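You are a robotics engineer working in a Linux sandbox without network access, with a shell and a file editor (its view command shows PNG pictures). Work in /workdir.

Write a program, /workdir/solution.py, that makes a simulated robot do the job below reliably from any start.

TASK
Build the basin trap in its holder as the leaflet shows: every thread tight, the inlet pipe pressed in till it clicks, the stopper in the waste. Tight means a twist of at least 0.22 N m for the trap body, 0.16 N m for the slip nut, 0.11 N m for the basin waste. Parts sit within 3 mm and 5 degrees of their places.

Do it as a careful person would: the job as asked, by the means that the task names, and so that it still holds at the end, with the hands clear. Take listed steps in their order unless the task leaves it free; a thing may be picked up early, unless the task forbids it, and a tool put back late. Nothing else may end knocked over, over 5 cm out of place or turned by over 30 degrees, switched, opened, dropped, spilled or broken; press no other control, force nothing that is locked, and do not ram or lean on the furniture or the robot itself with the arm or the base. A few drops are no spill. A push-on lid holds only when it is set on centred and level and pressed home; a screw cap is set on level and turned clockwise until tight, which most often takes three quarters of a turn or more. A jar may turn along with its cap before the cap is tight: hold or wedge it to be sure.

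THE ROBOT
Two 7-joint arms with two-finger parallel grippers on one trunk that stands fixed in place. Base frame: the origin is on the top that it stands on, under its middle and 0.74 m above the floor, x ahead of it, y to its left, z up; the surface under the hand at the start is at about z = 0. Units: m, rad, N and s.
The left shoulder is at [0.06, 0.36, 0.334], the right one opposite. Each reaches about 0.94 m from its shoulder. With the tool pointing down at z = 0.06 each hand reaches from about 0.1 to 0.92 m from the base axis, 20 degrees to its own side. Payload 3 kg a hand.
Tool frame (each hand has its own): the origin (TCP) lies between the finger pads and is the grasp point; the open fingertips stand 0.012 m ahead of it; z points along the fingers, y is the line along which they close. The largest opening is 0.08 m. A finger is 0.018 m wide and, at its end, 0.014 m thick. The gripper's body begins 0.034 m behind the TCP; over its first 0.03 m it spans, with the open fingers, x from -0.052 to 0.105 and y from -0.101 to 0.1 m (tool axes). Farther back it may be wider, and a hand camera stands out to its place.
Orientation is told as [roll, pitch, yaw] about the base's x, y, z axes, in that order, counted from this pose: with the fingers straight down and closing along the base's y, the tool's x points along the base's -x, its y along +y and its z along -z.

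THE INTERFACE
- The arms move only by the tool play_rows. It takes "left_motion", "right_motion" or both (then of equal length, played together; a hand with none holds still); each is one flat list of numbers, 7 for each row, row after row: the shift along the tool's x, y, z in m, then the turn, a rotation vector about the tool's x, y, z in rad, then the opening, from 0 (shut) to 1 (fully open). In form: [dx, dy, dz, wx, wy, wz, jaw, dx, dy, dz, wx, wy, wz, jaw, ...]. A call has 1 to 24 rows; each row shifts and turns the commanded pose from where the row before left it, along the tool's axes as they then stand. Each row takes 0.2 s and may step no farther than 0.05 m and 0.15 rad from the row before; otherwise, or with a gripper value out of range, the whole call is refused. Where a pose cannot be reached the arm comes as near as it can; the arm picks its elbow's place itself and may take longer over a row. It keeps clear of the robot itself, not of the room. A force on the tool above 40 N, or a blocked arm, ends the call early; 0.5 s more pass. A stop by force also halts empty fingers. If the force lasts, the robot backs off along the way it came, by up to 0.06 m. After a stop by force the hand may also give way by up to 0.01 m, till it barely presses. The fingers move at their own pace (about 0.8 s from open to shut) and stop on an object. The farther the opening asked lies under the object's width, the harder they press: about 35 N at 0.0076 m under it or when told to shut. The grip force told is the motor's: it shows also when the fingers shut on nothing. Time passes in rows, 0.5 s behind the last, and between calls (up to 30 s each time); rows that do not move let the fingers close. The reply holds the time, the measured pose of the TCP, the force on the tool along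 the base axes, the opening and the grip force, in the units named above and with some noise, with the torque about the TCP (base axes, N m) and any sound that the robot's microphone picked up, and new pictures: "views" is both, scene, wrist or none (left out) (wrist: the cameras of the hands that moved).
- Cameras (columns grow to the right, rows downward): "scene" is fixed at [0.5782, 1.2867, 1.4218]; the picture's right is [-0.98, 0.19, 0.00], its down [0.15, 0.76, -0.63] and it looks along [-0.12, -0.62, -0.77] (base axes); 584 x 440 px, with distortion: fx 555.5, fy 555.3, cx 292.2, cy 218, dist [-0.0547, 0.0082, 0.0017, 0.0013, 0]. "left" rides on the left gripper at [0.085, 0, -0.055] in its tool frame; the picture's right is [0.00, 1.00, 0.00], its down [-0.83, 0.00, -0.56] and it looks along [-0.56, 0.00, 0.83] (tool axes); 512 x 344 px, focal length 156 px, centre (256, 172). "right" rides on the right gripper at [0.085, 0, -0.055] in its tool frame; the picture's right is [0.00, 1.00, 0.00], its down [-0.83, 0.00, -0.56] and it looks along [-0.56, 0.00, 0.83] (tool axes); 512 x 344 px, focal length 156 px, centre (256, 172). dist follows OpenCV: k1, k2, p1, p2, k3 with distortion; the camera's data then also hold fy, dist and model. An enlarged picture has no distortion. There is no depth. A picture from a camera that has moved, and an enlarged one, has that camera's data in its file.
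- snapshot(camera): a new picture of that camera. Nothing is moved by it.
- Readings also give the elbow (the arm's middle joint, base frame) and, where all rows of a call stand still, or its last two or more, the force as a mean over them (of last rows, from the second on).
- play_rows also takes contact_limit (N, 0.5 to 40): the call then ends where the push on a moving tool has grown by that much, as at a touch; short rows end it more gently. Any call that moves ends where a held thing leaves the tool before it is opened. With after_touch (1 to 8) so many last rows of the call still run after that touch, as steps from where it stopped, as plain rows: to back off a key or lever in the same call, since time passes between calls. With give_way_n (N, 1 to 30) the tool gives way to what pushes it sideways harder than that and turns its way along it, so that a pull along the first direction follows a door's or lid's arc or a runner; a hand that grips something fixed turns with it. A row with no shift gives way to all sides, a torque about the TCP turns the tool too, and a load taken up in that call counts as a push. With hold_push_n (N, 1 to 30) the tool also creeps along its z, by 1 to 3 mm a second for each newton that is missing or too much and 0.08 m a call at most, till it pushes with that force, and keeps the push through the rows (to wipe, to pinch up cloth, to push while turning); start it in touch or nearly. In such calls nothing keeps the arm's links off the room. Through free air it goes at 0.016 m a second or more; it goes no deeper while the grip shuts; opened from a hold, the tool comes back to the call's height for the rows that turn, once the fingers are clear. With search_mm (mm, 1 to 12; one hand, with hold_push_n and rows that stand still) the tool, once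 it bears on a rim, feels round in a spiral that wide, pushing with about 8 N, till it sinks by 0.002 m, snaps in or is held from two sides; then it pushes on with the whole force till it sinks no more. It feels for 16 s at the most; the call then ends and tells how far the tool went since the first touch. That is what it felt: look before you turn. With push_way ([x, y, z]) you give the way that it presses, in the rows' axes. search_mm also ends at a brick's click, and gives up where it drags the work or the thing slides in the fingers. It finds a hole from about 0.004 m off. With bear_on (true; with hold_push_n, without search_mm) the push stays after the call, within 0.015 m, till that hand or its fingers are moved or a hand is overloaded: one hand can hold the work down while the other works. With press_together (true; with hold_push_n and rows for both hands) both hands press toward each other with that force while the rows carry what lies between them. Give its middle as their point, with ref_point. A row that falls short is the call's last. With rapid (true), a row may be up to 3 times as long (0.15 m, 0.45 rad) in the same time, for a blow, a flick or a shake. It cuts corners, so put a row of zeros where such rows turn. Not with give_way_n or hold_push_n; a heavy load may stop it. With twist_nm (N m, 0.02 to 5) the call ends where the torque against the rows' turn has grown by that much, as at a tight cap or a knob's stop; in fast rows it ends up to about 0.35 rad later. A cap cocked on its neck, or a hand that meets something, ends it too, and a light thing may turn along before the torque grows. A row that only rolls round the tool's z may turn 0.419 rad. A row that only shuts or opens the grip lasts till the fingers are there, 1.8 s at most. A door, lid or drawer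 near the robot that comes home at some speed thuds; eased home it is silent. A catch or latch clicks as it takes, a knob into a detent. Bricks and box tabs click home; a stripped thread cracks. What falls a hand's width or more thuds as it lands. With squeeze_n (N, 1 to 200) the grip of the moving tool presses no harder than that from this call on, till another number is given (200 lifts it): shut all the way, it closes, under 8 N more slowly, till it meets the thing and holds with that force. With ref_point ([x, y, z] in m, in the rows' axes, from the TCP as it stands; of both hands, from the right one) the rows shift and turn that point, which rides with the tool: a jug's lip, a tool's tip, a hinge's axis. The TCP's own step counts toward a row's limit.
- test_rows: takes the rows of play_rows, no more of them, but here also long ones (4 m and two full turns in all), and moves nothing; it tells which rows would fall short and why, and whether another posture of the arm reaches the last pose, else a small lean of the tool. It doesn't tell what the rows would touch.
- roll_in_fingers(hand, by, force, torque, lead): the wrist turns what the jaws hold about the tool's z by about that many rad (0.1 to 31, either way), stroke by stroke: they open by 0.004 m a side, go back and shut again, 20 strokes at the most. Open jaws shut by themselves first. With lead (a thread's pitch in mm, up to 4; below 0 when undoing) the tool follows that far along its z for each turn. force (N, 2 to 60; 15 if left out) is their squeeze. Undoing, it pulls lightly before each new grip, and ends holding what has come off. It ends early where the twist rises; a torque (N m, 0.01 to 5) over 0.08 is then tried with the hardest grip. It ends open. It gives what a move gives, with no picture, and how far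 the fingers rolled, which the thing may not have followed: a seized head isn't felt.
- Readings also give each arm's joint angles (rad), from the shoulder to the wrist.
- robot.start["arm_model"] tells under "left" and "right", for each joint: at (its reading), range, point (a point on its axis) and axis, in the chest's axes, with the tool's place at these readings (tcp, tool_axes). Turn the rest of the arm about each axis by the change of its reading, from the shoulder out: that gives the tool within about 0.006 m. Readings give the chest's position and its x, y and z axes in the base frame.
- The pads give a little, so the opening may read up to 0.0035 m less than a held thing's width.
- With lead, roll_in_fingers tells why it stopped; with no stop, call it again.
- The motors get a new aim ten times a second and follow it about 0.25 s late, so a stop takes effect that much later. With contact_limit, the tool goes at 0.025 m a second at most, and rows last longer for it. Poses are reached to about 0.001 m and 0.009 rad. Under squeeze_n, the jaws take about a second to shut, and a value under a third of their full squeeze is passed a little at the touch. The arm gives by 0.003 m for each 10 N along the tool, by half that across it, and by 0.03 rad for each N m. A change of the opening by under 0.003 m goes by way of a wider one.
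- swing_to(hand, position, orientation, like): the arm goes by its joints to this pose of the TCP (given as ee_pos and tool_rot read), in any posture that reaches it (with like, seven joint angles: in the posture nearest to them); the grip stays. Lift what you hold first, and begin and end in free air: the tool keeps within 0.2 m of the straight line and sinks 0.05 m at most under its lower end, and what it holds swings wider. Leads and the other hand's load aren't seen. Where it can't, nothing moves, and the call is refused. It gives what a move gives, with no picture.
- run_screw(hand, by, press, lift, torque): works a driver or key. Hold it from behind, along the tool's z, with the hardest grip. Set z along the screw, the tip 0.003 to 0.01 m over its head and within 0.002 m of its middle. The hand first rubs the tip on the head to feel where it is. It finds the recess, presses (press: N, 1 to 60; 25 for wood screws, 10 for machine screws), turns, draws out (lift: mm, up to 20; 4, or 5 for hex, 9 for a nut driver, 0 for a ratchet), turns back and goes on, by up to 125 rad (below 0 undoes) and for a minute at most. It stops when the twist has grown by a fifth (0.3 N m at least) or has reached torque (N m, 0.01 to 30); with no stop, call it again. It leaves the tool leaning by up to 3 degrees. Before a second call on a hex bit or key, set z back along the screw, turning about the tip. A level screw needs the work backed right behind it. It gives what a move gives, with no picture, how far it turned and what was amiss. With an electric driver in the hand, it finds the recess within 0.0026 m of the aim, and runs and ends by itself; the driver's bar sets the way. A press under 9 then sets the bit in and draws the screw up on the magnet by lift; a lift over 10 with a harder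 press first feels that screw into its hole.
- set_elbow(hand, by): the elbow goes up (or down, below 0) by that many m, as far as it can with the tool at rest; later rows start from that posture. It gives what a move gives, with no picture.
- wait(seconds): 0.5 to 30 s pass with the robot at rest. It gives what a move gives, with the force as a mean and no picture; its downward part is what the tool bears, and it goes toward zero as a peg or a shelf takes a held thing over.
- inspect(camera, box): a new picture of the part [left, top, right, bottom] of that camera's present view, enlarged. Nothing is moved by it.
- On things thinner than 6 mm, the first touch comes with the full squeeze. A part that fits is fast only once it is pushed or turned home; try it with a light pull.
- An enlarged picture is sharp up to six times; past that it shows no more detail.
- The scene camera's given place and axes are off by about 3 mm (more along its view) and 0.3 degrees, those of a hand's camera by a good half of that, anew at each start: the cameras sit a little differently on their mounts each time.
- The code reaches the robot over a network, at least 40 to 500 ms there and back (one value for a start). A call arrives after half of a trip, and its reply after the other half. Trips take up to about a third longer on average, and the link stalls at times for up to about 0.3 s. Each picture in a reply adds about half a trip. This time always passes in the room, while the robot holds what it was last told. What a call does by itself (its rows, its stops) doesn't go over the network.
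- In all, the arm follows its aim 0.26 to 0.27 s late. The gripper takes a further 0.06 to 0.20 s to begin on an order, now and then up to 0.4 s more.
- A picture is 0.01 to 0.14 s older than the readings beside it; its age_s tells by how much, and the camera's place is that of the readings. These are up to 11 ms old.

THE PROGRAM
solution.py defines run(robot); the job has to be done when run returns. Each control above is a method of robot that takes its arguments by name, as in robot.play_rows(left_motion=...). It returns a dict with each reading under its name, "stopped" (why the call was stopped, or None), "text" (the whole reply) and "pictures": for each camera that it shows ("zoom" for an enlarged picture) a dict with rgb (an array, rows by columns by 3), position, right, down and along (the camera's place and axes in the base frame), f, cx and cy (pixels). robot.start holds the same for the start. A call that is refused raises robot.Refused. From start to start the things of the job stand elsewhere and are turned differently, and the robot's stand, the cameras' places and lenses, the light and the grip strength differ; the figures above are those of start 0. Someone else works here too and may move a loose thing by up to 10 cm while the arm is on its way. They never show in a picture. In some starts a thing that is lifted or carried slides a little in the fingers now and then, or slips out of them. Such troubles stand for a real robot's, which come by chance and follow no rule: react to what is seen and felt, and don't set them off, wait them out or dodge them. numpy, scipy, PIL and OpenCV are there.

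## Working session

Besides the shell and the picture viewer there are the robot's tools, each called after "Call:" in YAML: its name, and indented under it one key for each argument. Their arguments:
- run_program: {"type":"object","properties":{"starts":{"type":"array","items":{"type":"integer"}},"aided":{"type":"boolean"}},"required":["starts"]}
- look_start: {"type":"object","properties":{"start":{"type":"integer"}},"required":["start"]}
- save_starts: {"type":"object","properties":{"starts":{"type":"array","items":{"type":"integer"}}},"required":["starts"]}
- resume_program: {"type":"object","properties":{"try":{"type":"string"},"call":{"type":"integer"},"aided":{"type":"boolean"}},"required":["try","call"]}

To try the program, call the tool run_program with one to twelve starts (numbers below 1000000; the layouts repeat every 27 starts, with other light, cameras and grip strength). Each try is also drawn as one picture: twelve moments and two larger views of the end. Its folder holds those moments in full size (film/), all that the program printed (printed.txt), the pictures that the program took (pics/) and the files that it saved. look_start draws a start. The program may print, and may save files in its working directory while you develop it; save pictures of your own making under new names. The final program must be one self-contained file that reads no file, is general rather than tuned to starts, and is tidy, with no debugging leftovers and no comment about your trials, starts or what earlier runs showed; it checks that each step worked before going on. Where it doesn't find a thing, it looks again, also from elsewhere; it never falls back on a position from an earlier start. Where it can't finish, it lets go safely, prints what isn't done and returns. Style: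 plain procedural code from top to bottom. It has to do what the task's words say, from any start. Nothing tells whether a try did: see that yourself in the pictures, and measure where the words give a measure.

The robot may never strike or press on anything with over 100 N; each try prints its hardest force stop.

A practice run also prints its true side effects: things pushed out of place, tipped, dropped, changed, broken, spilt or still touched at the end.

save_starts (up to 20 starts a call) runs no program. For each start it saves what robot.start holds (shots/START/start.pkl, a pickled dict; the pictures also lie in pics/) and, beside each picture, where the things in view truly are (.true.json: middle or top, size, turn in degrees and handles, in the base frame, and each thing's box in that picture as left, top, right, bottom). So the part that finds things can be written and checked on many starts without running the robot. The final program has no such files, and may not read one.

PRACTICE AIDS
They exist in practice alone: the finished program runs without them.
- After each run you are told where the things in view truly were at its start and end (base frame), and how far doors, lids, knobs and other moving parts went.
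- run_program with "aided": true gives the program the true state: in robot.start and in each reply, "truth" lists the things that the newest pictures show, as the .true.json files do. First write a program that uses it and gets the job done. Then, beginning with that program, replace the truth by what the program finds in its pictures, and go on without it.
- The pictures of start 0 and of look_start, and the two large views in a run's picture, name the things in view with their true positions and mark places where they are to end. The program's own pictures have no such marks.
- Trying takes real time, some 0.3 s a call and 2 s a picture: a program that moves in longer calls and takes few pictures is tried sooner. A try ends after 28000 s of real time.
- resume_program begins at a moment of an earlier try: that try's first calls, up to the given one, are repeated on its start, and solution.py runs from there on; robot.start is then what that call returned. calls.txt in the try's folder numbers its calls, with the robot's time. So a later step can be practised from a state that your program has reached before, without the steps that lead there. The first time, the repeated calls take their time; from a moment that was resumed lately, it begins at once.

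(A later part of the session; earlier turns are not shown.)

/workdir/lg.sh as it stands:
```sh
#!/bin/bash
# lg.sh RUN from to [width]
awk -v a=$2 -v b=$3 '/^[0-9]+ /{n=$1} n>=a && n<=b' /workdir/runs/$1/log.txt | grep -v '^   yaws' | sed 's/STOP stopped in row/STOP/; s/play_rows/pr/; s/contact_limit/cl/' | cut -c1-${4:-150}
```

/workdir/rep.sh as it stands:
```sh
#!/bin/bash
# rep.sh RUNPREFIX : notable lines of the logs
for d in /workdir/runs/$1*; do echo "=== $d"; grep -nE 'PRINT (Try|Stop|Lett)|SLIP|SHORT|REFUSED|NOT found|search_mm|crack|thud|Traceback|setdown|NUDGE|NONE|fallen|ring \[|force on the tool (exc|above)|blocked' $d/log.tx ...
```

Call:
run_program:
  starts: [1028,1029,1030,1031,1032,1033,1034,1035,1036,1037,1038,1039]

```text
start 1028: the program ran to its end; ended at 862 s after 444 calls; force stops 0; side effects: none; picture: runs/064_start1028/film.png
truly, at the start (base frame, m): trap cup middle [0.419, 0.173, 0.026], turned 87.0 degrees; hair catcher middle [0.482, 0.261, 0.026], turned -72.0 degrees; cup seal middle [0.441, 0.442, 0.02], turned -137.0 degrees; dip pipe middle [0.188, -0.152, 0.055], turned -128.0 degrees; neck seal middle [0.387, 0.39, 0.021], turned -137.0 degrees; waste washer middle [0.336, 0.342, 0.02], turned -137.0 degrees; waste stopper middle [0.383, 0.018, 0.014], turned -104.0 degrees; trap body middle [0.69, 0.285, 0.037], turned -121.0 degrees; slip nut middle [0.201, 0.17, 0.012], turned -109.0 degrees; inlet pipe middle [0.081, 0.208, 0.024], turned -18.0 degrees; basin waste middle [0.238, 0.019, 0.019], turned 123.0 degrees; trap leaflet middle [0.583, -0.05, 0.133], turned -122.0 degrees; seal board middle [0.39, 0.394, 0.009], turned -137.0 degrees
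truly, at the end (base frame, m): trap cup middle [0.311, 0.113, 0.036], turned 103.0 degrees; hair catcher middle [0.311, 0.113, 0.049], turned -103.0 degrees; cup seal middle [0.311, 0.113, 0.052], turned -177.0 degrees; dip pipe middle [0.311, 0.113, 0.095], turned 155.0 degrees; neck seal middle [0.312, 0.113, 0.134], turned 93.0 degrees; waste washer middle [0.311, 0.112, 0.171], turned 168.0 degrees; waste stopper middle [0.311, 0.114, 0.215], turned -73.0 degrees; trap body middle [0.302, 0.104, 0.091], turned -134.0 degrees; slip nut middle [0.311, 0.113, 0.13], turned -162.0 degrees; inlet pipe middle [0.311, 0.113, 0.158], turned 171.0 degrees; basin waste middle [0.311, 0.113, 0.191], turned 55.0 degrees; seal board middle [0.39, 0.394, 0.009], turned -137.0 degrees; trap leaflet middle [0.583, -0.05, 0.133], turned -122.0 degrees
calls 444 time 861.9

start 1029: the program ran to its end; ended at 809 s after 413 calls; force stops 0; side effects: none; picture: runs/064_start1029/film.png
truly, at the start (base frame, m): trap cup middle [0.375, 0.379, 0.026], turned 75.0 degrees; hair catcher middle [0.28, -0.08, 0.026], turned -2.0 degrees; cup seal middle [0.229, 0.319, 0.02], turned -99.0 degrees; dip pipe middle [0.419, -0.225, 0.055], turned 41.0 degrees; neck seal middle [0.217, 0.244, 0.021], turned -99.0 degrees; waste washer middle [0.206, 0.175, 0.02], turned -99.0 degrees; waste stopper middle [0.192, -0.103, 0.014], turned -123.0 degrees; trap body middle [0.364, 0.264, 0.037], turned 117.0 degrees; slip nut middle [0.371, 0.144, 0.012], turned 45.0 degrees; inlet pipe middle [0.162, 0.082, 0.024], turned -11.0 degrees; basin waste middle [0.362, -0.109, 0.019], turned -15.0 degrees; trap leaflet middle [0.622, 0.08, 0.133], turned -83.0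 degrees; seal board middle [0.217, 0.249, 0.009], turned -99.0 degrees
truly, at the end (base frame, m): trap cup middle [0.34, 0.05, 0.036], turned 29.0 degrees; hair catcher middle [0.341, 0.05, 0.049], turned 28.0 degrees; cup seal middle [0.341, 0.05, 0.052], turned -91.0 degrees; dip pipe middle [0.34, 0.051, 0.095], turned -73.0 degrees; neck seal middle [0.34, 0.05, 0.134], turned 106.0 degrees; waste washer middle [0.34, 0.051, 0.171], turned 87.0 degrees; waste stopper middle [0.341, 0.05, 0.215], turned -123.0 degrees; trap body middle [0.327, 0.049, 0.091], turned -173.0 degrees; slip nut middle [0.34, 0.05, 0.13], turned -57.0 degrees; inlet pipe middle [0.34, 0.051, 0.158], turned 167.0 degrees; basin waste middle [0.34, 0.051, 0.191], turned 147.0 degrees; trap leaflet middle [0.622, 0.08, 0.133], turned -83.0 degrees; seal board middle [0.217, 0.249, 0.009], turned -99.0 degrees
calls 413 time 809.4

start 1030: the program ran to its end; ended at 1084 s after 505 calls; force stops 0; side effects: none; picture: runs/064_start1030/film.png
truly, at the start (base frame, m): trap cup middle [0.421, 0.164, 0.026], turned 29.0 degrees; hair catcher middle [0.435, 0.345, 0.026], turned 145.0 degrees; cup seal middle [0.308, 0.361, 0.02], turned -91.0 degrees; dip pipe middle [0.476, -0.215, 0.055], turned 15.0 degrees; neck seal middle [0.307, 0.286, 0.021], turned -91.0 degrees; waste washer middle [0.306, 0.216, 0.02], turned -91.0 degrees; waste stopper middle [0.191, -0.164, 0.014], turned 73.0 degrees; trap body middle [0.449, 0.491, 0.037], turned 88.0 degrees; slip nut middle [0.289, -0.073, 0.012], turned -95.0 degrees; inlet pipe middle [0.327, -0.167, 0.024], turned -111.0 degrees; basin waste middle [0.184, -0.037, 0.019], turned -168.0 degrees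; trap leaflet middle [0.648, 0.13, 0.133], turned -110.0 degrees; seal board middle [0.307, 0.291, 0.009], turned -91.0 degrees
truly, at the end (base frame, m): trap cup middle [0.34, 0.05, 0.036], turned 29.0 degrees; hair catcher middle [0.341, 0.05, 0.049], turned 73.0 degrees; cup seal middle [0.34, 0.05, 0.052], turned -122.0 degrees; dip pipe middle [0.341, 0.05, 0.095], turned -72.0 degrees; neck seal middle [0.341, 0.05, 0.134], turned 151.0 degrees; waste washer middle [0.34, 0.05, 0.171], turned 83.0 degrees; waste stopper middle [0.341, 0.05, 0.215], turned 73.0 degrees; trap body middle [0.341, 0.037, 0.091], turned -88.0 degrees; slip nut middle [0.34, 0.05, 0.13], turned 94.0 degrees; inlet pipe middle [0.341, 0.05, 0.158], turned 91.0 degrees; basin waste middle [0.341, 0.05, 0.191], turned -14.0 degrees; trap leaflet middle [0.648, 0.13, 0.133], turned -110.0 degrees; seal board middle [0.307, 0.29, 0.009], turned -91.0 degrees
[122] Trying again: the cup seal slipped from the fingers
[183] Trying again: the trap body slipped from the fingers
calls 505 time 1083.3

start 1031: the program ran to its end; ended at 809 s after 435 calls; force stops 0; side effects: none; picture: runs/064_start1031/film.png
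truly, at the start (base frame, m): trap cup middle [0.597, 0.412, 0.026], turned 160.0 degrees; hair catcher middle [0.536, 0.291, 0.026], turned -125.0 degrees; cup seal middle [0.401, 0.365, 0.02], turned -149.0 degrees; dip pipe middle [0.197, -0.088, 0.055], turned 58.0 degrees; neck seal middle [0.337, 0.326, 0.021], turned -149.0 degrees; waste washer middle [0.277, 0.29, 0.02], turned -149.0 degrees; waste stopper middle [0.34, 0.002, 0.014], turned 39.0 degrees; trap body middle [0.449, 0.461, 0.037], turned -47.0 degrees; slip nut middle [0.176, 0.015, 0.012], turned 56.0 degrees; inlet pipe middle [0.131, 0.192, 0.024], turned 72.0 degrees; basin waste middle [0.17, -0.207, 0.019], turned -135.0 degrees; trap leaflet middle [0.558, -0.024, 0.133], turned -141.0 degrees; seal board middle [0.341, 0.329, 0.009], turned -149.0 degrees
truly, at the end (base frame, m): trap cup middle [0.346, 0.149, 0.036], turned 104.0 degrees; cup seal middle [0.346, 0.149, 0.052], turned -175.0 degrees; dip pipe middle [0.347, 0.149, 0.095], turned -143.0 degrees; neck seal middle [0.347, 0.149, 0.134], turned -86.0 degrees; waste washer middle [0.346, 0.148, 0.171], turned -26.0 degrees; waste stopper middle [0.347, 0.148, 0.215], turned 55.0 degrees; trap body middle [0.338, 0.139, 0.091], turned -132.0 degrees; slip nut middle [0.346, 0.149, 0.13], turned 171.0 degrees; inlet pipe middle [0.347, 0.149, 0.158], turned 152.0 degrees; basin waste middle [0.347, 0.148, 0.191], turned 170.0 degrees; trap leaflet middle [0.558, -0.024, 0.133], turned -141.0 degrees; seal board middle [0.34, 0.329, 0.009], turned -149.0 degrees
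[175] Trying again: the dip pipe slipped from the fingers
calls 435 time 808.5

start 1032: the program ran to its end; ended at 936 s after 474 calls; force stops 0; side effects: none; picture: runs/064_start1032/film.png
truly, at the start (base frame, m): trap cup middle [0.455, 0.194, 0.026], turned 44.0 degrees; cup seal middle [0.317, 0.426, 0.02], turned -105.0 degrees; dip pipe middle [0.289, -0.094, 0.055], turned 32.0 degrees; neck seal middle [0.299, 0.354, 0.021], turned -105.0 degrees; waste washer middle [0.281, 0.286, 0.02], turned -105.0 degrees; waste stopper middle [0.34, 0.03, 0.014], turned 95.0 degrees; trap body middle [0.431, 0.561, 0.037], turned 75.0 degrees; slip nut middle [0.185, 0.174, 0.012], turned -122.0 degrees; inlet pipe middle [0.473, 0.009, 0.024], turned 90.0 degrees; seal board middle [0.3, 0.358, 0.009], turned -105.0 degrees; trap leaflet middle [0.651, 0.222, 0.133], turned -81.0 degrees
truly, at the end (base frame, m): trap cup middle [0.34, 0.15, 0.036], turned 28.0 degrees; hair catcher middle [0.341, 0.15, 0.049], turned 62.0 degrees; cup seal middle [0.34, 0.151, 0.052], turned 71.0 degrees; dip pipe middle [0.34, 0.15, 0.095], turned -11.0 degrees; neck seal middle [0.341, 0.15, 0.134], turned 104.0 degrees; waste washer middle [0.34, 0.15, 0.171], turned 123.0 degrees; waste stopper middle [0.34, 0.15, 0.215], turned 110.0 degrees; trap body middle [0.34, 0.137, 0.091], turned -89.0 degrees; slip nut middle [0.34, 0.15, 0.13], turned 130.0 degrees; inlet pipe middle [0.34, 0.15, 0.158], turned 18.0 degrees; basin waste middle [0.34, 0.15, 0.191], turned -40.0 degrees; seal board middle [0.3, 0.358, 0.009], turned -105.0 degrees; trap leaflet middle [0.651, 0.222, 0.133], turned -81.0 degrees
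calls 474 time 936.2

start 1033: the program ran to its end; ended at 887 s after 468 calls; force stops 0; side effects: none; picture: runs/064_start1033/film.png
truly, at the start (base frame, m): trap cup middle [0.453, 0.268, 0.026], turned 17.0 degrees; hair catcher middle [0.49, 0.189, 0.026], turned 115.0 degrees; cup seal middle [0.347, 0.428, 0.02], turned -101.0 degrees; dip pipe middle [0.23, -0.009, 0.055], turned -59.0 degrees; neck seal middle [0.333, 0.354, 0.021], turned -101.0 degrees; waste washer middle [0.319, 0.286, 0.02], turned -101.0 degrees; waste stopper middle [0.142, 0.028, 0.014], turned 102.0 degrees; trap body middle [0.63, 0.425, 0.037], turned 12.0 degrees; slip nut middle [0.32, 0.01, 0.012], turned -40.0 degrees; inlet pipe middle [0.077, 0.086, 0.024], turned 12.0 degrees; basin waste middle [0.252, 0.125, 0.019], turned 20.0 degrees; trap leaflet middle [0.469, -0.117, 0.133], turned -125.0 degrees; seal board middle [0.334, 0.359, 0.009], turned -101.0 degrees
truly, at the end (base frame, m): trap cup middle [0.346, 0.149, 0.036], turned -17.0 degrees; hair catcher middle [0.346, 0.148, 0.049], turned 84.0 degrees; cup seal middle [0.347, 0.148, 0.052], turned 146.0 degrees; dip pipe middle [0.346, 0.149, 0.095], turned 4.0 degrees; neck seal middle [0.346, 0.149, 0.134], turned -7.0 degrees; waste washer middle [0.346, 0.149, 0.171], turned -53.0 degrees; waste stopper middle [0.346, 0.149, 0.215], turned -63.0 degrees; trap body middle [0.338, 0.138, 0.091], turned -129.0 degrees; slip nut middle [0.346, 0.149, 0.13], turned 144.0 degrees; inlet pipe middle [0.346, 0.149, 0.158], turned 4.0 degrees; basin waste middle [0.346, 0.149, 0.191], turned -125.0 degrees; trap leaflet middle [0.469, -0.117, 0.133], turned -125.0 degrees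; seal board middle [0.334, 0.359, 0.009], turned -101.0 degrees
calls 468 time 887.4

start 1034: the program ran to its end; ended at 1073 s after 565 calls; force stops 1, the hardest at 48 N; side effects: none; picture: runs/064_start1034/film.png
truly, at the start (base frame, m): trap cup middle [0.485, 0.229, 0.026], turned 99.0 degrees; hair catcher middle [0.465, 0.363, 0.026], turned -43.0 degrees; cup seal middle [0.359, 0.47, 0.02], turned -121.0 degrees; dip pipe middle [0.383, 0.082, 0.055], turned -124.0 degrees; neck seal middle [0.32, 0.406, 0.021], turned -121.0 degrees; waste washer middle [0.285, 0.346, 0.02], turned -121.0 degrees; waste stopper middle [0.302, 0.024, 0.014], turned -65.0 degrees; trap body middle [0.635, 0.285, 0.037], turned 133.0 degrees; slip nut middle [0.266, 0.208, 0.012], turned 150.0 degrees; inlet pipe middle [0.219, -0.035, 0.024], turned -16.0 degrees; basin waste middle [0.167, 0.145, 0.019], turned -156.0 degrees; trap leaflet middle [0.541, -0.049, 0.133], turned -147.0 degrees; seal board middle [0.323, 0.41, 0.009], turned -121.0 degrees
truly, at the end (base frame, m): trap cup middle [0.346, 0.149, 0.036], turned 43.0 degrees; hair catcher middle [0.347, 0.149, 0.049], turned 103.0 degrees; cup seal middle [0.347, 0.149, 0.052], turned 45.0 degrees; dip pipe middle [0.346, 0.149, 0.095], turned -138.0 degrees; neck seal middle [0.347, 0.149, 0.134], turned -142.0 degrees; waste washer middle [0.346, 0.149, 0.171], turned -80.0 degrees; waste stopper middle [0.347, 0.149, 0.215], turned -36.0 degrees; trap body middle [0.337, 0.139, 0.091], turned -135.0 degrees; slip nut middle [0.346, 0.149, 0.13], turned 69.0 degrees; inlet pipe middle [0.346, 0.149, 0.158], turned -43.0 degrees; basin waste middle [0.346, 0.149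, 0.191], turned -17.0 degrees; trap leaflet middle [0.541, -0.049, 0.133], turned -147.0 degrees; seal board middle [0.323, 0.41, 0.009], turned -121.0 degrees
[72] Trying again: the trap cup slipped from the fingers
[125] Trying again: no arm can reach the trap
[408] Trying again: the waste washer slipped from the fingers
calls 565 time 1073.2

start 1035: the program ran to its end; ended at 830 s after 413 calls; force stops 0; side effects: none; picture: runs/064_start1035/film.png
truly, at the start (base frame, m): trap cup middle [0.197, 0.065, 0.026], turned -43.0 degrees; hair catcher middle [0.34, 0.501, 0.026], turned -18.0 degrees; cup seal middle [0.306, 0.32, 0.02], turned -80.0 degrees; dip pipe middle [0.325, -0.125, 0.055], turned -84.0 degrees; neck seal middle [0.319, 0.246, 0.021], turned -80.0 degrees; waste washer middle [0.33, 0.177, 0.02], turned -80.0 degrees; waste stopper middle [0.164, 0.227, 0.014], turned 78.0 degrees; trap body middle [0.481, 0.302, 0.037], turned 80.0 degrees; slip nut middle [0.456, -0.071, 0.012], turned 53.0 degrees; inlet pipe middle [0.453, -0.199, 0.024], turned -72.0 degrees; basin waste middle [0.173, -0.106, 0.019], turned -32.0 degrees; trap leaflet middle [0.627, -0.031, 0.133], turned -97.0 degrees; seal board middle [0.318, 0.25, 0.009], turned -80.0 degrees
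truly, at the end (base frame, m): trap cup middle [0.339, 0.05, 0.036], turned -90.0 degrees; hair catcher middle [0.338, 0.05, 0.049], turned -92.0 degrees; cup seal middle [0.339, 0.05, 0.052], turned -136.0 degrees; dip pipe middle [0.339, 0.05, 0.095], turned 84.0 degrees; neck seal middle [0.339, 0.05, 0.134], turned 3.0 degrees; waste washer middle [0.339, 0.05, 0.171], turned 30.0 degrees; waste stopper middle [0.339, 0.051, 0.215], turned 79.0 degrees; trap body middle [0.34, 0.037, 0.091], turned -90.0 degrees; slip nut middle [0.339, 0.05, 0.13], turned -71.0 degrees; inlet pipe middle [0.339, 0.05, 0.158], turned 113.0 degrees; basin waste middle [0.339, 0.05, 0.191], turned -70.0 degrees; trap leaflet middle [0.627, -0.031, 0.133], turned -97.0 degrees; seal board middle [0.318, 0.25, 0.009], turned -80.0 degrees
calls 413 time 829.8

start 1036: the program ran to its end; ended at 1008 s after 536 calls; force stops 0; side effects: none; picture: runs/064_start1036/film.png
truly, at the start (base frame, m): trap cup middle [0.682, 0.282, 0.026], turned -124.0 degrees; hair catcher middle [0.282, 0.339, 0.026], turned 56.0 degrees; cup seal middle [0.534, 0.36, 0.02], turned -138.0 degrees; dip pipe middle [0.151, 0.183, 0.055], turned 118.0 degrees; neck seal middle [0.477, 0.311, 0.021], turned -138.0 degrees; waste washer middle [0.425, 0.264, 0.02], turned -138.0 degrees; waste stopper middle [0.211, -0.19, 0.014], turned -22.0 degrees; trap body middle [0.349, 0.514, 0.037], turned 37.0 degrees; slip nut middle [0.164, -0.044, 0.012], turned -4.0 degrees; inlet pipe middle [0.251, 0.08, 0.024], turned -143.0 degrees; basin waste middle [0.438, 0.084, 0.019], turned -113.0 degrees; trap leaflet middle [0.564, -0.011, 0.133], turned -136.0 degrees; seal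 board middle [0.481, 0.314, 0.009], turned -138.0 degrees
truly, at the end (base frame, m): trap cup middle [0.346, 0.149, 0.036], turned 164.0 degrees; hair catcher middle [0.346, 0.149, 0.049], turned 31.0 degrees; cup seal middle [0.346, 0.148, 0.052], turned 165.0 degrees; dip pipe middle [0.347, 0.149, 0.095], turned 27.0 degrees; neck seal middle [0.347, 0.149, 0.134], turned 85.0 degrees; waste washer middle [0.347, 0.149, 0.171], turned 123.0 degrees; waste stopper middle [0.347, 0.149, 0.215], turned -37.0 degrees; trap body middle [0.337, 0.14, 0.091], turned -136.0 degrees; slip nut middle [0.346, 0.149, 0.13], turned -84.0 degrees; inlet pipe middle [0.347, 0.149, 0.158], turned 114.0 degrees; basin waste middle [0.347, 0.149, 0.191], turned 179.0 degrees; trap leaflet middle [0.569, -0.017, 0.133], turned -137.0 degrees; seal board middle [0.481, 0.314, 0.009], turned -138.0 degrees
[359] Trying again: the basin waste slipped from the fingers
[366] Trying again: the basin waste is not on the trap
calls 536 time 1007.6

start 1037: the program ran to its end; ended at 901 s after 442 calls; force stops 0; side effects: none; picture: runs/064_start1037/film.png
truly, at the start (base frame, m): trap cup middle [0.44, 0.274, 0.026], turned 58.0 degrees; hair catcher middle [0.22, 0.03, 0.026], turned -132.0 degrees; cup seal middle [0.251, 0.351, 0.02], turned -115.0 degrees; dip pipe middle [0.335, -0.198, 0.055], turned -12.0 degrees; neck seal middle [0.219, 0.283, 0.021], turned -115.0 degrees; waste washer middle [0.189, 0.22, 0.02], turned -115.0 degrees; trap body middle [0.283, 0.477, 0.037], turned 167.0 degrees; slip nut middle [0.461, 0.065, 0.012], turned -40.0 degrees; inlet pipe middle [0.321, -0.094, 0.024], turned -92.0 degrees; basin waste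 middle [0.174, -0.138, 0.019], turned 33.0 degrees; trap leaflet middle [0.662, 0.056, 0.133], turned -85.0 degrees; seal board middle [0.221, 0.288, 0.009], turned -115.0 degrees
truly, at the end (base frame, m): trap cup middle [0.34, 0.05, 0.036], turned 31.0 degrees; hair catcher middle [0.341, 0.05, 0.049], turned -111.0 degrees; cup seal middle [0.341, 0.05, 0.052], turned -154.0 degrees; dip pipe middle [0.34, 0.051, 0.095], turned -156.0 degrees; neck seal middle [0.34, 0.05, 0.134], turned 54.0 degrees; waste washer middle [0.339, 0.05, 0.171], turned 98.0 degrees; waste stopper middle [0.34, 0.05, 0.215], turned -158.0 degrees; trap body middle [0.341, 0.037, 0.091], turned -87.0 degrees; slip nut middle [0.34, 0.05, 0.13], turned 94.0 degrees; inlet pipe middle [0.34, 0.051, 0.158], turned 154.0 degrees; basin waste middle [0.34, 0.05, 0.191], turned -23.0 degrees; trap leaflet middle [0.662, 0.056, 0.133], turned -85.0 degrees; seal board middle [0.221, 0.288, 0.009], turned -115.0 degrees
calls 442 time 900.8

start 1038: the program ran to its end; ended at 1064 s after 505 calls; force stops 0; side effects: none; picture: runs/064_start1038/film.png
truly, at the start (base frame, m): trap cup middle [0.599, 0.159, 0.026], turned 37.0 degrees; hair catcher middle [0.394, 0.096, 0.026], turned 41.0 degrees; cup seal middle [0.389, 0.411, 0.02], turned -104.0 degrees; dip pipe middle [0.061, -0.123, 0.055], turned -34.0 degrees; neck seal middle [0.371, 0.338, 0.021], turned -104.0 degrees; waste washer middle [0.354, 0.27, 0.02], turned -104.0 degrees; waste stopper middle [0.188, -0.001, 0.014], turned 65.0 degrees; trap body middle [0.458, 0.184, 0.037], turned 117.0 degrees; slip nut middle [0.169, 0.158, 0.012], turned -128.0 degrees; inlet pipe middle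 [0.18, -0.098, 0.024], turned -121.0 degrees; basin waste middle [0.272, -0.07, 0.019], turned 21.0 degrees; trap leaflet middle [0.49, -0.166, 0.133], turned -149.0 degrees; seal board middle [0.372, 0.343, 0.009], turned -104.0 degrees
truly, at the end (base frame, m): trap cup middle [0.276, 0.078, 0.036], turned -16.0 degrees; hair catcher middle [0.276, 0.079, 0.049], turned 42.0 degrees; cup seal middle [0.276, 0.078, 0.052], turned -152.0 degrees; dip pipe middle [0.277, 0.078, 0.095], turned -14.0 degrees; neck seal middle [0.277, 0.078, 0.134], turned -144.0 degrees; waste washer middle [0.277, 0.078, 0.171], turned -36.0 degrees; waste stopper middle [0.277, 0.077, 0.215], turned 32.0 degrees; trap body middle [0.266, 0.069, 0.091], turned -138.0 degrees; slip nut middle [0.276, 0.078, 0.13], turned 165.0 degrees; inlet pipe middle [0.277, 0.078, 0.158], turned -36.0 degrees; basin waste middle [0.277, 0.078, 0.191], turned -105.0 degrees; trap leaflet middle [0.49, -0.166, 0.133], turned -149.0 degrees; seal board middle [0.372, 0.343, 0.009], turned -104.0 degrees
[136] Trying again: the trap body slipped from the fingers
[162] Trying again: the trap body slipped from the fingers
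calls 505 time 1064.0

start 1039: the program ran to its end; ended at 1308 s after 622 calls; force stops 0; side effects: none; picture: runs/064_start1039/film.png
truly, at the start (base frame, m): trap cup middle [0.378, 0.525, 0.026], turned 140.0 degrees; hair catcher middle [0.278, 0.378, 0.026], turned 174.0 degrees; cup seal middle [0.551, 0.381, 0.02], turned -147.0 degrees; dip pipe middle [0.202, 0.024, 0.055], turned 37.0 degrees; neck seal middle [0.488, 0.341, 0.021], turned -147.0 degrees; waste washer middle [0.429, 0.303, 0.02], turned -147.0 degrees; waste stopper middle [0.285, 0.227, 0.014], turned 27.0 degrees; trap body middle [0.428, 0.053, 0.037], turned -125.0 degrees; slip nut middle [0.19, -0.072, 0.012], turned -178.0 degrees; inlet pipe middle [-0.015, -0.098, 0.024], turned 36.0 degrees; basin waste middle [0.189, 0.142, 0.019], turned -12.0 degrees; trap leaflet middle [0.521, -0.136, 0.133], turned -147.0 degrees; seal board middle [0.493, 0.344, 0.009], turned -147.0 degrees
truly, at the end (base frame, m): trap cup middle [0.346, 0.149, 0.036], turned 165.0 degrees; hair catcher middle [0.346, 0.149, 0.049], turned 160.0 degrees; cup seal middle [0.346, 0.149, 0.052], turned 172.0 degrees; dip pipe middle [0.346, 0.15, 0.095], turned -42.0 degrees; neck seal middle [0.346, 0.15, 0.134], turned 107.0 degrees; waste stopper middle [0.346, 0.149, 0.215], turned 42.0 degrees; trap body middle [0.337, 0.139, 0.091], turned -132.0 degrees; slip nut middle [0.346, 0.149, 0.13], turned 2.0 degrees; inlet pipe middle [0.346, 0.15, 0.158], turned -134.0 degrees; basin waste middle [0.346, 0.15, 0.191], turned 157.0 degrees; seal board middle [0.492, 0.343, 0.009], turned -147.0 degrees; trap leaflet middle [0.521, -0.136, 0.133], turned -147.0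 degrees
[66] Trying again: the trap cup slipped from the fingers
[88] Trying again: the trap cup slipped from the fingers
[335] Trying again: no free way for the left arm
[349] Trying again: no free way for the left arm
[433] Trying again: the basin waste slipped from the fingers
calls 622 time 1307.6
```

```bash
cd /workdir; cp -r src tmp/src_064; cat src/*.py > tmp/final_064.py; ./rep.sh 064 170
```

```text
=== /workdir/runs/064_start1028
165:   ring [-0.9659 -0.2588  0.    ] 0.32
305:   ring [-0.866  0.5    0.   ] 0.45
=== /workdir/runs/064_start1029
91:65 t=83.3 play_rows l {'hold_push_n': 8, 'search_mm': 3} x6 d=[0. 0. 0.] w=0.00 jaw=0.000 -> [0.3404 0.051  0.0457] op=0.0557 F=[0.4, 0.3, 0.4] STOP stopped in row 6 (
=== /workdir/runs/064_start1030
169:122 t=203.0 swing_to SLIP cup seal [0.3895, 0.2036, 0.2302] thud
170:PRINT Trying again: the cup seal slipped from the fingers
177:   fallen cup seal q=0.88 mid [0.4975 0.2106 0.001 ] axis [ 0.03 -0.01  1.  ] TRUE {}
190:   fallen cup seal q=0.97 mid [0.4977 0.212  0.002 ] axis [-0.  0.  1.] TRUE {}
214:   ring [-0.9659 -0.2588  0.    ] 0.2
249:183 t=311.5 swing_to SLIP trap body [0.4946, 0.1962, 0.2062] None
250:PRINT Trying again: the trap body slipped from the fingers
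257:   fallen trap body q=0.82 mid [0.5172 0.4469 0.0287] axis [ 1.   -0.06 -0.07] TRUE {}
265:   fallen trap body q=0.77 mid [0.517  0.4484 0.0283] axis [ 1.   -0.05 -0.07] TRUE {}
275:   setdown [0.45 0.48 0.  ] tilt=0.00 cost=0.58 angles [0.     1.1248 0.    ]
296:   fallen trap body q=0.77 mid [0.4559 0.4793 0.0379] axis [-0.01  0.    1.  ] TRUE {}
=== /workdir/runs/064_start1031
4:   SHORT 0.0076 0.006 [ 0.56 -0.63  0.03  2.38  0.02  1.4  -0.99] right joints allow a turn about the tool's z of: [3.84, -3.84]
164:   ring [0.5   0.866 0.   ] 0.2
253:PRINT Trying again: the dip pipe slipped from the fingers
264:   fallen dip pipe q=0.90 mid [ 0.1948 -0.0851  0.0543] axis [ 0. -0.  1.] TRUE {}
273:   fallen dip pipe q=0.96 mid [ 0.1957 -0.0851  0.0549] axis [-0. -0.  1.] TRUE {}
426:   SHORT 0.0041 0.000 [ 1.03  0.25  0.03  2.05  0.    0.84 -0.52] right joints allow a turn about the tool's z of: [2.618, -3.142]
=== /workdir/runs/064_start1032
89:63 t=90.8 play_rows r {'hold_push_n': 8, 'search_mm': 3} x6 d=[0. 0. 0.] w=0.00 jaw=0.000 -> [0.3399 0.1498 0.0455] op=0.0575 F=[-0.7, -0.2, 1.2] STOP stopped in row 6
118:   setdown [0.3  0.63 0.  ] tilt=0.00 cost=1.32 angles [0.0019 1.2492 1.3104]
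140:   fallen hair catcher q=0.19 mid [0.3123 0.6529 0.0267] axis [-0.02 -0.03  1.  ] TRUE {}
148:   fallen hair catcher q=0.96 mid [0.3365 0.6806 0.0251] axis [-0.01 -0.    1.  ] TRUE {}
156:   fallen hair catcher q=0.98 mid [0.336  0.6797 0.0259] axis [-0.01 -0.    1.  ] TRUE {}
265:192 t=289.8 play_rows l {'hold_push_n': 8, 'search_mm': 3} x6 d=[0. 0. 0.] w=0.00 jaw=0.000 -> [0.3453 0.153  0.1349] op=0.0386 F=[0.7, 0.4, 1.4] STOP stopped in row 
364:   ring [ 0.866 -0.5    0.   ] 0.45
378:   ring [1. 0. 0.] 0.45
=== /workdir/runs/064_start1033
310:   ring [-0. -1.  0.] 0.2
388:   setdown [ 0.21 -0.03  0.  ] tilt=0.00 cost=1.29 angles [0.0001 0.5907 0.    ]
408:   fallen inlet pipe q=0.92 mid [ 0.2087 -0.03    0.0243] axis [0. 0. 1.] TRUE {}
432:   SHORT 0.0060 0.007 [ 1.02  0.25  0.04  2.06 -0.02  0.83 -0.24] right joints allow a turn about the tool's z of: [2.443, -3.491]
491:   setdown [0.18 0.15 0.  ] tilt=0.00 cost=0.97 angles [-0.0016  0.5986 -2.8803]
511:   fallen basin waste q=0.90 mid [0.1806 0.1502 0.0179] axis [-0.01  0.    1.  ] TRUE {}
624:   setdown [0.225 0.045 0.   ] tilt=0.00 cost=0.59 angles [-0.     -0.297   1.0472]
644:   fallen waste stopper q=0.75 mid [0.2247 0.045  0.013 ] axis [ 0. -0.  1.] TRUE {}
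=== /workdir/runs/064_start1034
93:72 t=110.5 play_rows SLIP trap cup [0.4843, 0.2287, 0.1114] None
94:PRINT Trying again: the trap cup slipped from the fingers
101:   fallen trap cup q=0.68 mid [0.591  0.2477 0.0307] axis [-0.61  0.79  0.02] TRUE {}
113:   fallen trap cup q=0.90 mid [0.5896 0.2508 0.031 ] axis [ 0.62 -0.79  0.01] TRUE {}
120:   fallen trap cup q=0.92 mid [0.5888 0.2505 0.0319] axis [ 0.62 -0.79  0.  ] TRUE {}
128:   setdown [0.5835 0.4261 0.0078] tilt=0.42 cost=4.03 angles [ 0.5995 -0.3211  1.0807]
147:   fallen trap cup q=0.96 mid [0.5774 0.4406 0.0261] axis [ 0. -0.  1.] TRUE {}
154:   fallen trap cup q=0.96 mid [0.5774 0.4403 0.0263] axis [-0. -0.  1.] TRUE {}
165:PRINT Trying again: no arm can reach the trap
169:   setdown [0.57   0.4498 0.0002] tilt=0.00 cost=0.37 angles [0.     0.     1.0472]
186:   fallen trap cup q=0.94 mid [0.5699 0.4487 0.0264] axis [-0. -0.  1.] TRUE {}
284:   ring [0.866 0.5   0.   ] 0.32
440:   ring [ 0.2588 -0.9659  0.    ] 0.32
542:   SHORT 0.0057 0.002 [ 1.02  0.24  0.04  2.06 -0.02  0.83 -2.33] right joints allow a turn about the tool's z of: [4.538, -1.396] | stops so far: 1, the hardest at 4
569:408 t=748.9 swing_to SLIP waste washer [0.3792, 0.2714, 0.1825] thud
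570:PRINT Trying again: the waste washer slipped from the fingers
581:   fallen waste washer q=0.99 mid [0.3795 0.2694 0.0011] axis [ 0.02 -0.    1.  ] TRUE {}
596:   fallen waste washer q=0.99 mid [0.3783 0.2692 0.0017] axis [0. 0. 1.] TRUE {}
=== /workdir/runs/064_start1035
394:   SHORT 0.0058 0.006 [0.86 0.01 0.12 2.39 0.   0.74 0.18] right joints allow a turn about the tool's z of: [1.745, -3.84]
=== /workdir/runs/064_start1036
344:   ring [ 0.5   -0.866  0.   ] 0.32
507:359 t=633.0 swing_to SLIP basin waste [0.3456, 0.1488, 0.2422] thud
508:PRINT Trying again: the basin waste slipped from the fingers
556:PRINT Trying again: the basin waste is not on the trap
566:   fallen basin waste q=0.86 mid [0.6098 0.2048 0.0176] axis [-0.   -0.01 -1.  ] TRUE {}
577:   fallen basin waste q=0.86 mid [0.6104 0.2047 0.0183] axis [-0.02  0.01 -1.  ] TRUE {}
586:   setdown [0.7605 0.3776 0.0358] tilt=1.77 cost=2.51 angles [0.003  1.0434 1.8262]
608:   fallen basin waste q=0.78 mid [0.7476 0.369  0.0238] axis [ 0.55 -0.79  0.27] TRUE {}
616:   fallen basin waste q=0.77 mid [0.7474 0.3682 0.0239] axis [ 0.58 -0.76  0.29] TRUE {}
625:   setdown [0.7482 0.3932 0.004 ] tilt=0.20 cost=2.74 angles [0.0005 1.0856 2.0947]
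647:   fallen basin waste q=0.89 mid [0.7473 0.4001 0.0182] axis [-0.01  0.    1.  ] TRUE {}
=== /workdir/runs/064_start1037
163:   ring [-0.5    0.866  0.   ] 0.45
=== /workdir/runs/064_start1038
189:136 t=213.5 play_rows SLIP trap body [0.4624, 0.1738, 0.1345] None
190:PRINT Trying again: the trap body slipped from the fingers
201:   fallen trap body q=0.63 mid [0.4778 0.1651 0.0369] axis [ 0.02 -0.03  1.  ] TRUE {}
204:   fallen trap body q=0.22 mid [0.0835 0.2946 0.034 ] axis [ 0.86 -0.26 -0.43] TRUE {}
206:   fallen trap body q=0.20 mid [-0.0042 -0.2671  0.0334] axis [-0.85 -0.26 -0.46] TRUE {}
208:   fallen trap body q=0.14 mid [ 0.0727 -0.2548  0.0341] axis [-0.5  -0.75 -0.43] TRUE {}
216:   fallen trap body q=0.78 mid [0.4755 0.1664 0.0381] axis [-0.01  0.    1.  ] TRUE {}
228:162 t=261.3 swing_to SLIP trap body [0.3928, 0.1134, 0.2127] None
229:PRINT Trying again: the trap body slipped from the fingers
236:   fallen trap body q=0.86 mid [0.5329 0.2035 0.0283] axis [ 0.94 -0.33 -0.04] TRUE {}
248:   fallen trap body q=0.65 mid [0.5357 0.202  0.0289] axis [ 0.95 -0.31 -0.04] TRUE {}
258:   setdown [0.51 0.21 0.  ] tilt=0.00 cost=0.67 angles [0.0001 1.1069 0.5237]
283:   fallen trap body q=0.34 mid [0.4858 0.2063 0.0365] axis [ 0.    0.02 -1.  ] TRUE {}
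289:   fallen trap body q=0.78 mid [0.4338 0.2188 0.0373] axis [0.03 0.01 1.  ] TRUE {}
296:   fallen trap body q=0.82 mid [0.4349 0.2183 0.0379] axis [0. 0. 1.] TRUE {}
=== /workdir/runs/064_start1039
89:66 t=105.3 swing_to SLIP trap cup [0.3768, 0.526, 0.1114] None
90:PRINT Trying again: the trap cup slipped from the fingers
98:   fallen trap cup q=0.94 mid [0.3767 0.5257 0.0275] axis [-0.01 -0.01 -1.  ] TRUE {}
105:   fallen trap cup q=0.95 mid [0.3771 0.5264 0.0257] axis [0.01 0.   1.  ] TRUE {}
113:   fallen trap cup q=0.98 mid [0.3768 0.5259 0.0259] axis [-0.  0.  1.] TRUE {}
119:88 t=145.7 play_rows SLIP trap cup [0.3771, 0.5248, 0.112] None
120:PRINT Trying again: the trap cup slipped from the fingers
128:   fallen trap cup q=0.94 mid [0.3773 0.525  0.0264] axis [-0. -0.  1.] TRUE {}
135:   fallen trap cup q=0.98 mid [0.3771 0.525  0.0262] axis [-0.  0.  1.] TRUE {}
250:   ring [ 0.5   -0.866  0.   ] 0.05
400:   ring [-0.866 -0.5    0.   ] 0.32
468:PRINT Trying again: no free way for the left arm
481:   fallen inlet pipe q=0.88 mid [-0.0143 -0.098   0.0232] axis [-0.    0.01  1.  ] TRUE {}
487:PRINT Trying again: no free way for the left arm
498:   fallen inlet pipe q=0.88 mid [-0.0136 -0.0979  0.023 ] axis [-0.01  0.01  1.  ] TRUE {}
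508:   fallen inlet pipe q=0.82 mid [-0.0139 -0.0981  0.0244] axis [0.   0.01 1.  ] TRUE {}
604:433 t=872.8 swing_to SLIP basin waste [0.2069, 0.1449, 0.2833] thud
605:PRINT Trying again: the basin waste slipped from the fingers
618:   fallen basin waste q=0.95 mid [0.2604 0.0091 0.0176] axis [-0.02  0.   -1.  ] TRUE {}
634:   fallen basin waste q=0.74 mid [0.2596 0.0106 0.0173] axis [ 0.02 -0.03 -1.  ] TRUE {}
643:   setdown [ 0.2397 -0.0031  0.0358] tilt=1.77 cost=0.63 angles [ 0.0044  0.8636 -1.5785]
669:   fallen basin waste q=0.70 mid [0.2526 0.0029 0.0231] axis [-0.3   0.92  0.26] TRUE {}
683:   fallen basin waste q=0.73 mid [0.2524 0.0025 0.0217] axis [-0.3   0.92  0.26] TRUE {}
692:   setdown [0.24   0.0113 0.004 ] tilt=0.20 cost=2.39 angles [ 0.0001  1.113  -1.5707]
715:   fallen basin waste q=0.87 mid [0.2402 0.012  0.0182] axis [ 0.01 -0.01  1.  ] TRUE {}
```

```bash
cd /workdir && grep -n 'STOP' runs/064_start1034/log.txt | cut -c1-260; echo; grep -v 'play_rows$\|swing_to$\|wait$\|inspect$\|snapshot$' runs/064_start1034/calls.txt | head -20; grep -n 'stops so far' runs/064_start1034/log.txt | cut -c1-400 | head -3
```

```text
139:109 t=169.6 play_rows l  x2 d=[0. 0. 0.] w=0.00 jaw=0.080 -> [0.5786 0.4356 0.0371] op=0.0619 F=[-1.0, -0.9, 0.6] STOP stopped in row 1 (left hand): the force on the tool passed its limit at 48 N (the readings are from after the stop); the commanded pose i
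207:154 t=231.4 play_rows l {'contact_limit': 5} x3 d=[ 0.   0.  11.7] w=0.00 jaw=0.000 -> [0.3462 0.149  0.0547] op=0.0572 F=[-0.3, 0.3, -0.4] STOP stopped in row 3 (left hand): the force on the tool changed by as much as was asked; the commanded pose now lie
343:250 t=432.8 roll_in_fingers l {'by': 6.283, 'force': 25, 'torque': 0.31, 'lead': 2.4}  -> [0.3469 0.1489 0.1281] op=0.0593 F=[-0.6, 1.2, 0.8] STOP the twist at the wrist rose to the torque asked for  rolled 5.009
499:362 t=677.0 roll_in_fingers r {'by': 8.247, 'force': 25, 'torque': 0.23, 'lead': 2.4}  -> [0.3462 0.1483 0.1318] op=0.0742 F=[0.5, -0.5, -0.6] STOP the twist at the wrist rose to the torque asked for  rolled 5.794
722:529 t=1017.5 play_rows r {'twist_nm': 0.2} x22 d=[0. 0. 0.] w=1.10 jaw=0.000 -> [0.3473 0.1497 0.2111] op=0.0561 F=[0.2, -0.8, 0.4] STOP stopped in row 8 (right hand): the torque grew by the amount asked; the commanded pose is now the measured one  

246 372.0 s roll_in_fingers
248 403.3 s roll_in_fingers
250 432.8 s roll_in_fingers
358 609.5 s roll_in_fingers
360 643.9 s roll_in_fingers
362 677.0 s roll_in_fingers
474 848.8 s roll_in_fingers
476 881.5 s roll_in_fingers
478 914.0 s roll_in_fingers
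338:   TEXT stops so far: 1, the hardest at 48 N | fingers rolled: 1.501 | strokes: 2
341:   TEXT stops so far: 1, the hardest at 48 N | fingers rolled: 6.283 | strokes: 4
344:   TEXT stops so far: 1, the hardest at 48 N | fingers rolled: 5.009 | strokes: 4 | stopped: the twist at the wrist rose to the torque asked for
```

```bash
cd /workdir && ./lg.sh 064_start1039 328 366 170; echo; ./lg.sh 064_start1036 354 362 170 | grep -v '   fit'
```

```text
328 t=673.1 wait l {'seconds': 1}  -> [0.3469 0.1482 0.1309] op=0.0746 F=[0.4, -0.1, 0.5]   
329 t=674.4 pr l  x2 d=[  0.    0.1 -58.7] w=0.00 jaw=0.074 -> [0.3462 0.1477 0.1906] op=0.0746 F=[-0.1, 0.3, -0.2]   
330 t=-1.0 inspect l {'box': [196, 133, 314, 213]}  pic#52   
   fit slip nut q=0.80 foot [0.3463 0.1491 0.1188] moved [ 0.1 -0.5 -0.8] tilt=0.015  
   on_trap slip nut 0.0011123853057064823
PRINT Done: slip nut
== build_in inlet pipe
   grasp inlet pipe left cost=9.68 angles [ 0.      0.85   -2.0944] q [ 1.13  0.93  0.76  1.8  -0.68  1.63  0.19]
331 t=680.7 swing_to r   -> [ 0.2817 -0.2662  0.5697] op=0.0560 F=[-0.8, 0.2, 0.3]   
332 t=682.6 swing_to r   -> [ 0.2098 -0.1721  0.5695] op=0.0560 F=[0.1, 0.0, -0.5]   
333 t=684.4 swing_to r   -> [ 0.1009 -0.1236  0.5698] op=0.0560 F=[0.7, 0.3, -0.9]   
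334 t=686.2 swing_to r   -> [-0.0171 -0.1329  0.5698] op=0.0560 F=[0.2, -0.3, 0.2]   
335 t=687.6 wait l {'seconds': 0.5}  -> [0.3464 0.1477 0.1904] op=0.0746 F=[0.6, 0.0, 0.1]   
PRINT Trying again: no free way for the left arm
336 t=694.0 pr l  x2 d=[0. 0. 0.] w=0.00 jaw=0.075 -> [0.3464 0.1476 0.1904] op=0.0746 F=[0.3, 0.5, 0.2]   
337 t=695.6 swing_to l   -> [0.4387 0.2512 0.2883] op=0.0746 F=[1.2, -0.3, 0.1]   
338 t=697.1 swing_to l   -> [0.457  0.3998 0.3976] op=0.0746 F=[-0.1, 0.5, -1.2]   
339 t=698.5 wait l {'seconds': 0.5}  -> [0.4571 0.3997 0.3976] op=0.0746 F=[0.7, -0.3, 0.8]   
340 t=700.5 swing_to r   -> [ 0.045  -0.0754  0.3536] op=0.0560 F=[-0.4, 0.3, -0.9]   
341 t=701.7 swing_to r   -> [-0.0096 -0.0967  0.3299] op=0.0560 F=[-0.3, -0.4, -0.8]   
342 t=703.1 wait l {'seconds': 0.5}  -> [0.457  0.3999 0.3977] op=0.0746 F=[0.1, -0.5, 0.3]   
343 t=-1.0 snapshot r   pic#53   
344 t=-1.0 inspect r {'box': [142, 15, 367, 166]}  pic#54   
345 t=-1.0 inspect r {'box': [212, 81, 301, 141]}  pic#55   
   fallen inlet pipe q=0.88 mid [-0.0143 -0.098   0.0232] axis [-0.    0.01  1.  ] TRUE {}
   grasp inlet pipe left cost=10.04 angles [ 0.      1.     -2.0944] q [ 1.42  0.91  0.48  1.66 -0.5   1.72  0.06]
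346 t=711.9 swing_to r   -> [ 0.1356 -0.092   0.374 ] op=0.0560 F=[1.0, -0.5, 0.1]   
347 t=713.9 swing_to r   -> [ 0.258  -0.1611  0.4171] op=0.0560 F=[-0.1, -0.3, 0.2]   
348 t=715.9 swing_to r   -> [ 0.3265 -0.2779  0.459 ] op=0.0560 F=[-0.1, -0.1, -0.1]   
349 t=717.2 wait l {'seconds': 0.5}  -> [0.4571 0.3998 0.3976] op=0.0746 F=[-0.2, -0.6, 0.2]   
PRINT Trying again: no free way for the left arm
350 t=723.4 pr l  x2 d=[0. 0. 0.] w=0.00 jaw=0.075 -> [0.4571 0.3998 0.3976] op=0.0746 F=[0.2, -0.1, 0.0]   
351 t=725.5 swing_to r   -> [ 0.253  -0.155   0.4157] op=0.0560 F=[-0.4, -0.3, 0.0]   
352 t=727.4 swing_to r   -> [ 0.1262 -0.0898  0.3728] op=0.0560 F=[-0.8, -1.5, 0.3]   
353 t=729.3 swing_to r   -> [-0.014  -0.0985  0.3294] op=0.0560 F=[0.6, -0.2, 0.0]   
354 t=730.6 wait l {'seconds': 0.5}  -> [0.457  0.3999 0.3976] op=0.0746 F=[-1.1, 0.0, -0.7]   
355 t=-1.0 snapshot r   pic#56   
356 t=-1.0 inspect r {'box': [142, 15, 367, 166]}  pic#57   
357 t=-1.0 inspect r {'box': [209, 81, 299, 141]}  pic#58   
   fallen inlet pipe q=0.88 mid [-0.0136 -0.0979  0.023 ] axis [-0.01  0.01  1.  ] TRUE {}
   grasp inlet pipe right cost=10.40 angles [0.     0.     1.5708] q [ 0.63 -1.2   1.89  2.92  1.8   1.14 -0.71]
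358 t=742.0 swing_to r   -> [-0.1197 -0.2212  0.3639] op=0.0560 F=[-1.0, -0.5, -0.3]   
359 t=743.7 swing_to r   -> [-0.1491 -0.1863  0.2848] op=0.0560 F=[0.8, -0.1, 0.4]   
360 t=745.5 swing_to r   -> [-0.1154 -0.1279  0.1879] op=0.0560 F=[0.2, 0.5, -0.8]   
361 t=747.2 swing_to r   -> [-0.0125 -0.0978  0.0974] op=0.0560 F=[0.6, 0.2, 0.5]   
362 t=748.6 wait r {'seconds': 0.5}  -> [-0.0125 -0.0979  0.0973] op=0.0560 F=[0.2, 0.3, 0.5]   
363 t=750.3 pr r  x2 d=[0. 0. 0.] w=0.00 jaw=0.074 -> [-0.0125 -0.0979  0.0973] op=0.0741 F=[0.0, 0.1, 0.1]   
364 t=-1.0 inspect r {'box': [167, 104, 343, 222]}  pic#59   
   fallen inlet pipe q=0.82 mid [-0.0139 -0.0981  0.0244] axis [0.   0.01 1.  ] TRUE {}
   fit inlet pipe q=0.91 foot [-0.0139 -0.0977  0.    ] moved [0.  0.5 0. ] tilt=0.000  
365 t=754.3 pr r {'cl': 6} x2 d=[-0.1  1.3 37.3] w=0.00 jaw=0.074 -> [-0.0149 -0.0985  0.0584] op=0.0741 F=[-0.2, -0.5, 1.0]   
366 t=755.6 pr r {'cl': 6} x1 d=[-0.8 -1.1 11.4] w=0.00 jaw=0.074 -> [-0.0133 -0.0969  0.0478] op=0.0741 F=[-0.7, 0.5, -0.1]   

354 t=625.4 pr r {'cl': 6} x1 d=[ 0.3 -0.4 11.7] w=-0.00 jaw=0.080 -> [0.4377 0.0833 0.0439] op=0.0803 F=[0.2, 0.1, -0.7]   
355 t=626.4 pr r {'cl': 6} x1 d=[-0.6 -0.9  7.9] w=-0.00 jaw=0.080 -> [0.4366 0.0846 0.0368] op=0.0803 F=[0.4, 0.5, -0.4]   
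356 t=627.8 pr r {'squeeze_n': 30} x2 d=[0. 0. 0.] w=0.00 jaw=0.000 -> [0.4367 0.0845 0.0369] op=0.0574 F=[-0.1, -0.9, 0.0]   
357 t=629.0 pr r  x3 d=[  0.2   0.4 -60.4] w=0.00 jaw=0.000 -> [0.4372 0.0849 0.0968] op=0.0574 F=[-0.6, -0.4, -1.9]   
== put_on right basin waste
358 t=630.5 swing_to r   -> [0.5143 0.1023 0.3675] op=0.0574 F=[0.4, 0.1, -1.7]   
359 t=633.0 swing_to SLIP basin waste [0.3456, 0.1488, 0.2422] thud
PRINT Trying again: the basin waste slipped from the fingers
360 t=634.9 pr r  x2 d=[0. 0. 0.] w=0.00 jaw=0.080 -> [0.3457 0.1488 0.2421] op=0.0799 F=[-0.2, 0.9, 1.3]   
361 t=635.7 pr r  x1 d=[  0.    0.  -13.7] w=0.00 jaw=0.080 -> [0.3459 0.1486 0.2561] op=0.0799 F=[0.3, -0.6, 0.0]   
== secure right basin waste
362 t=-1.0 inspect r {'box': [162, 105, 349, 231]}  pic#51   
```

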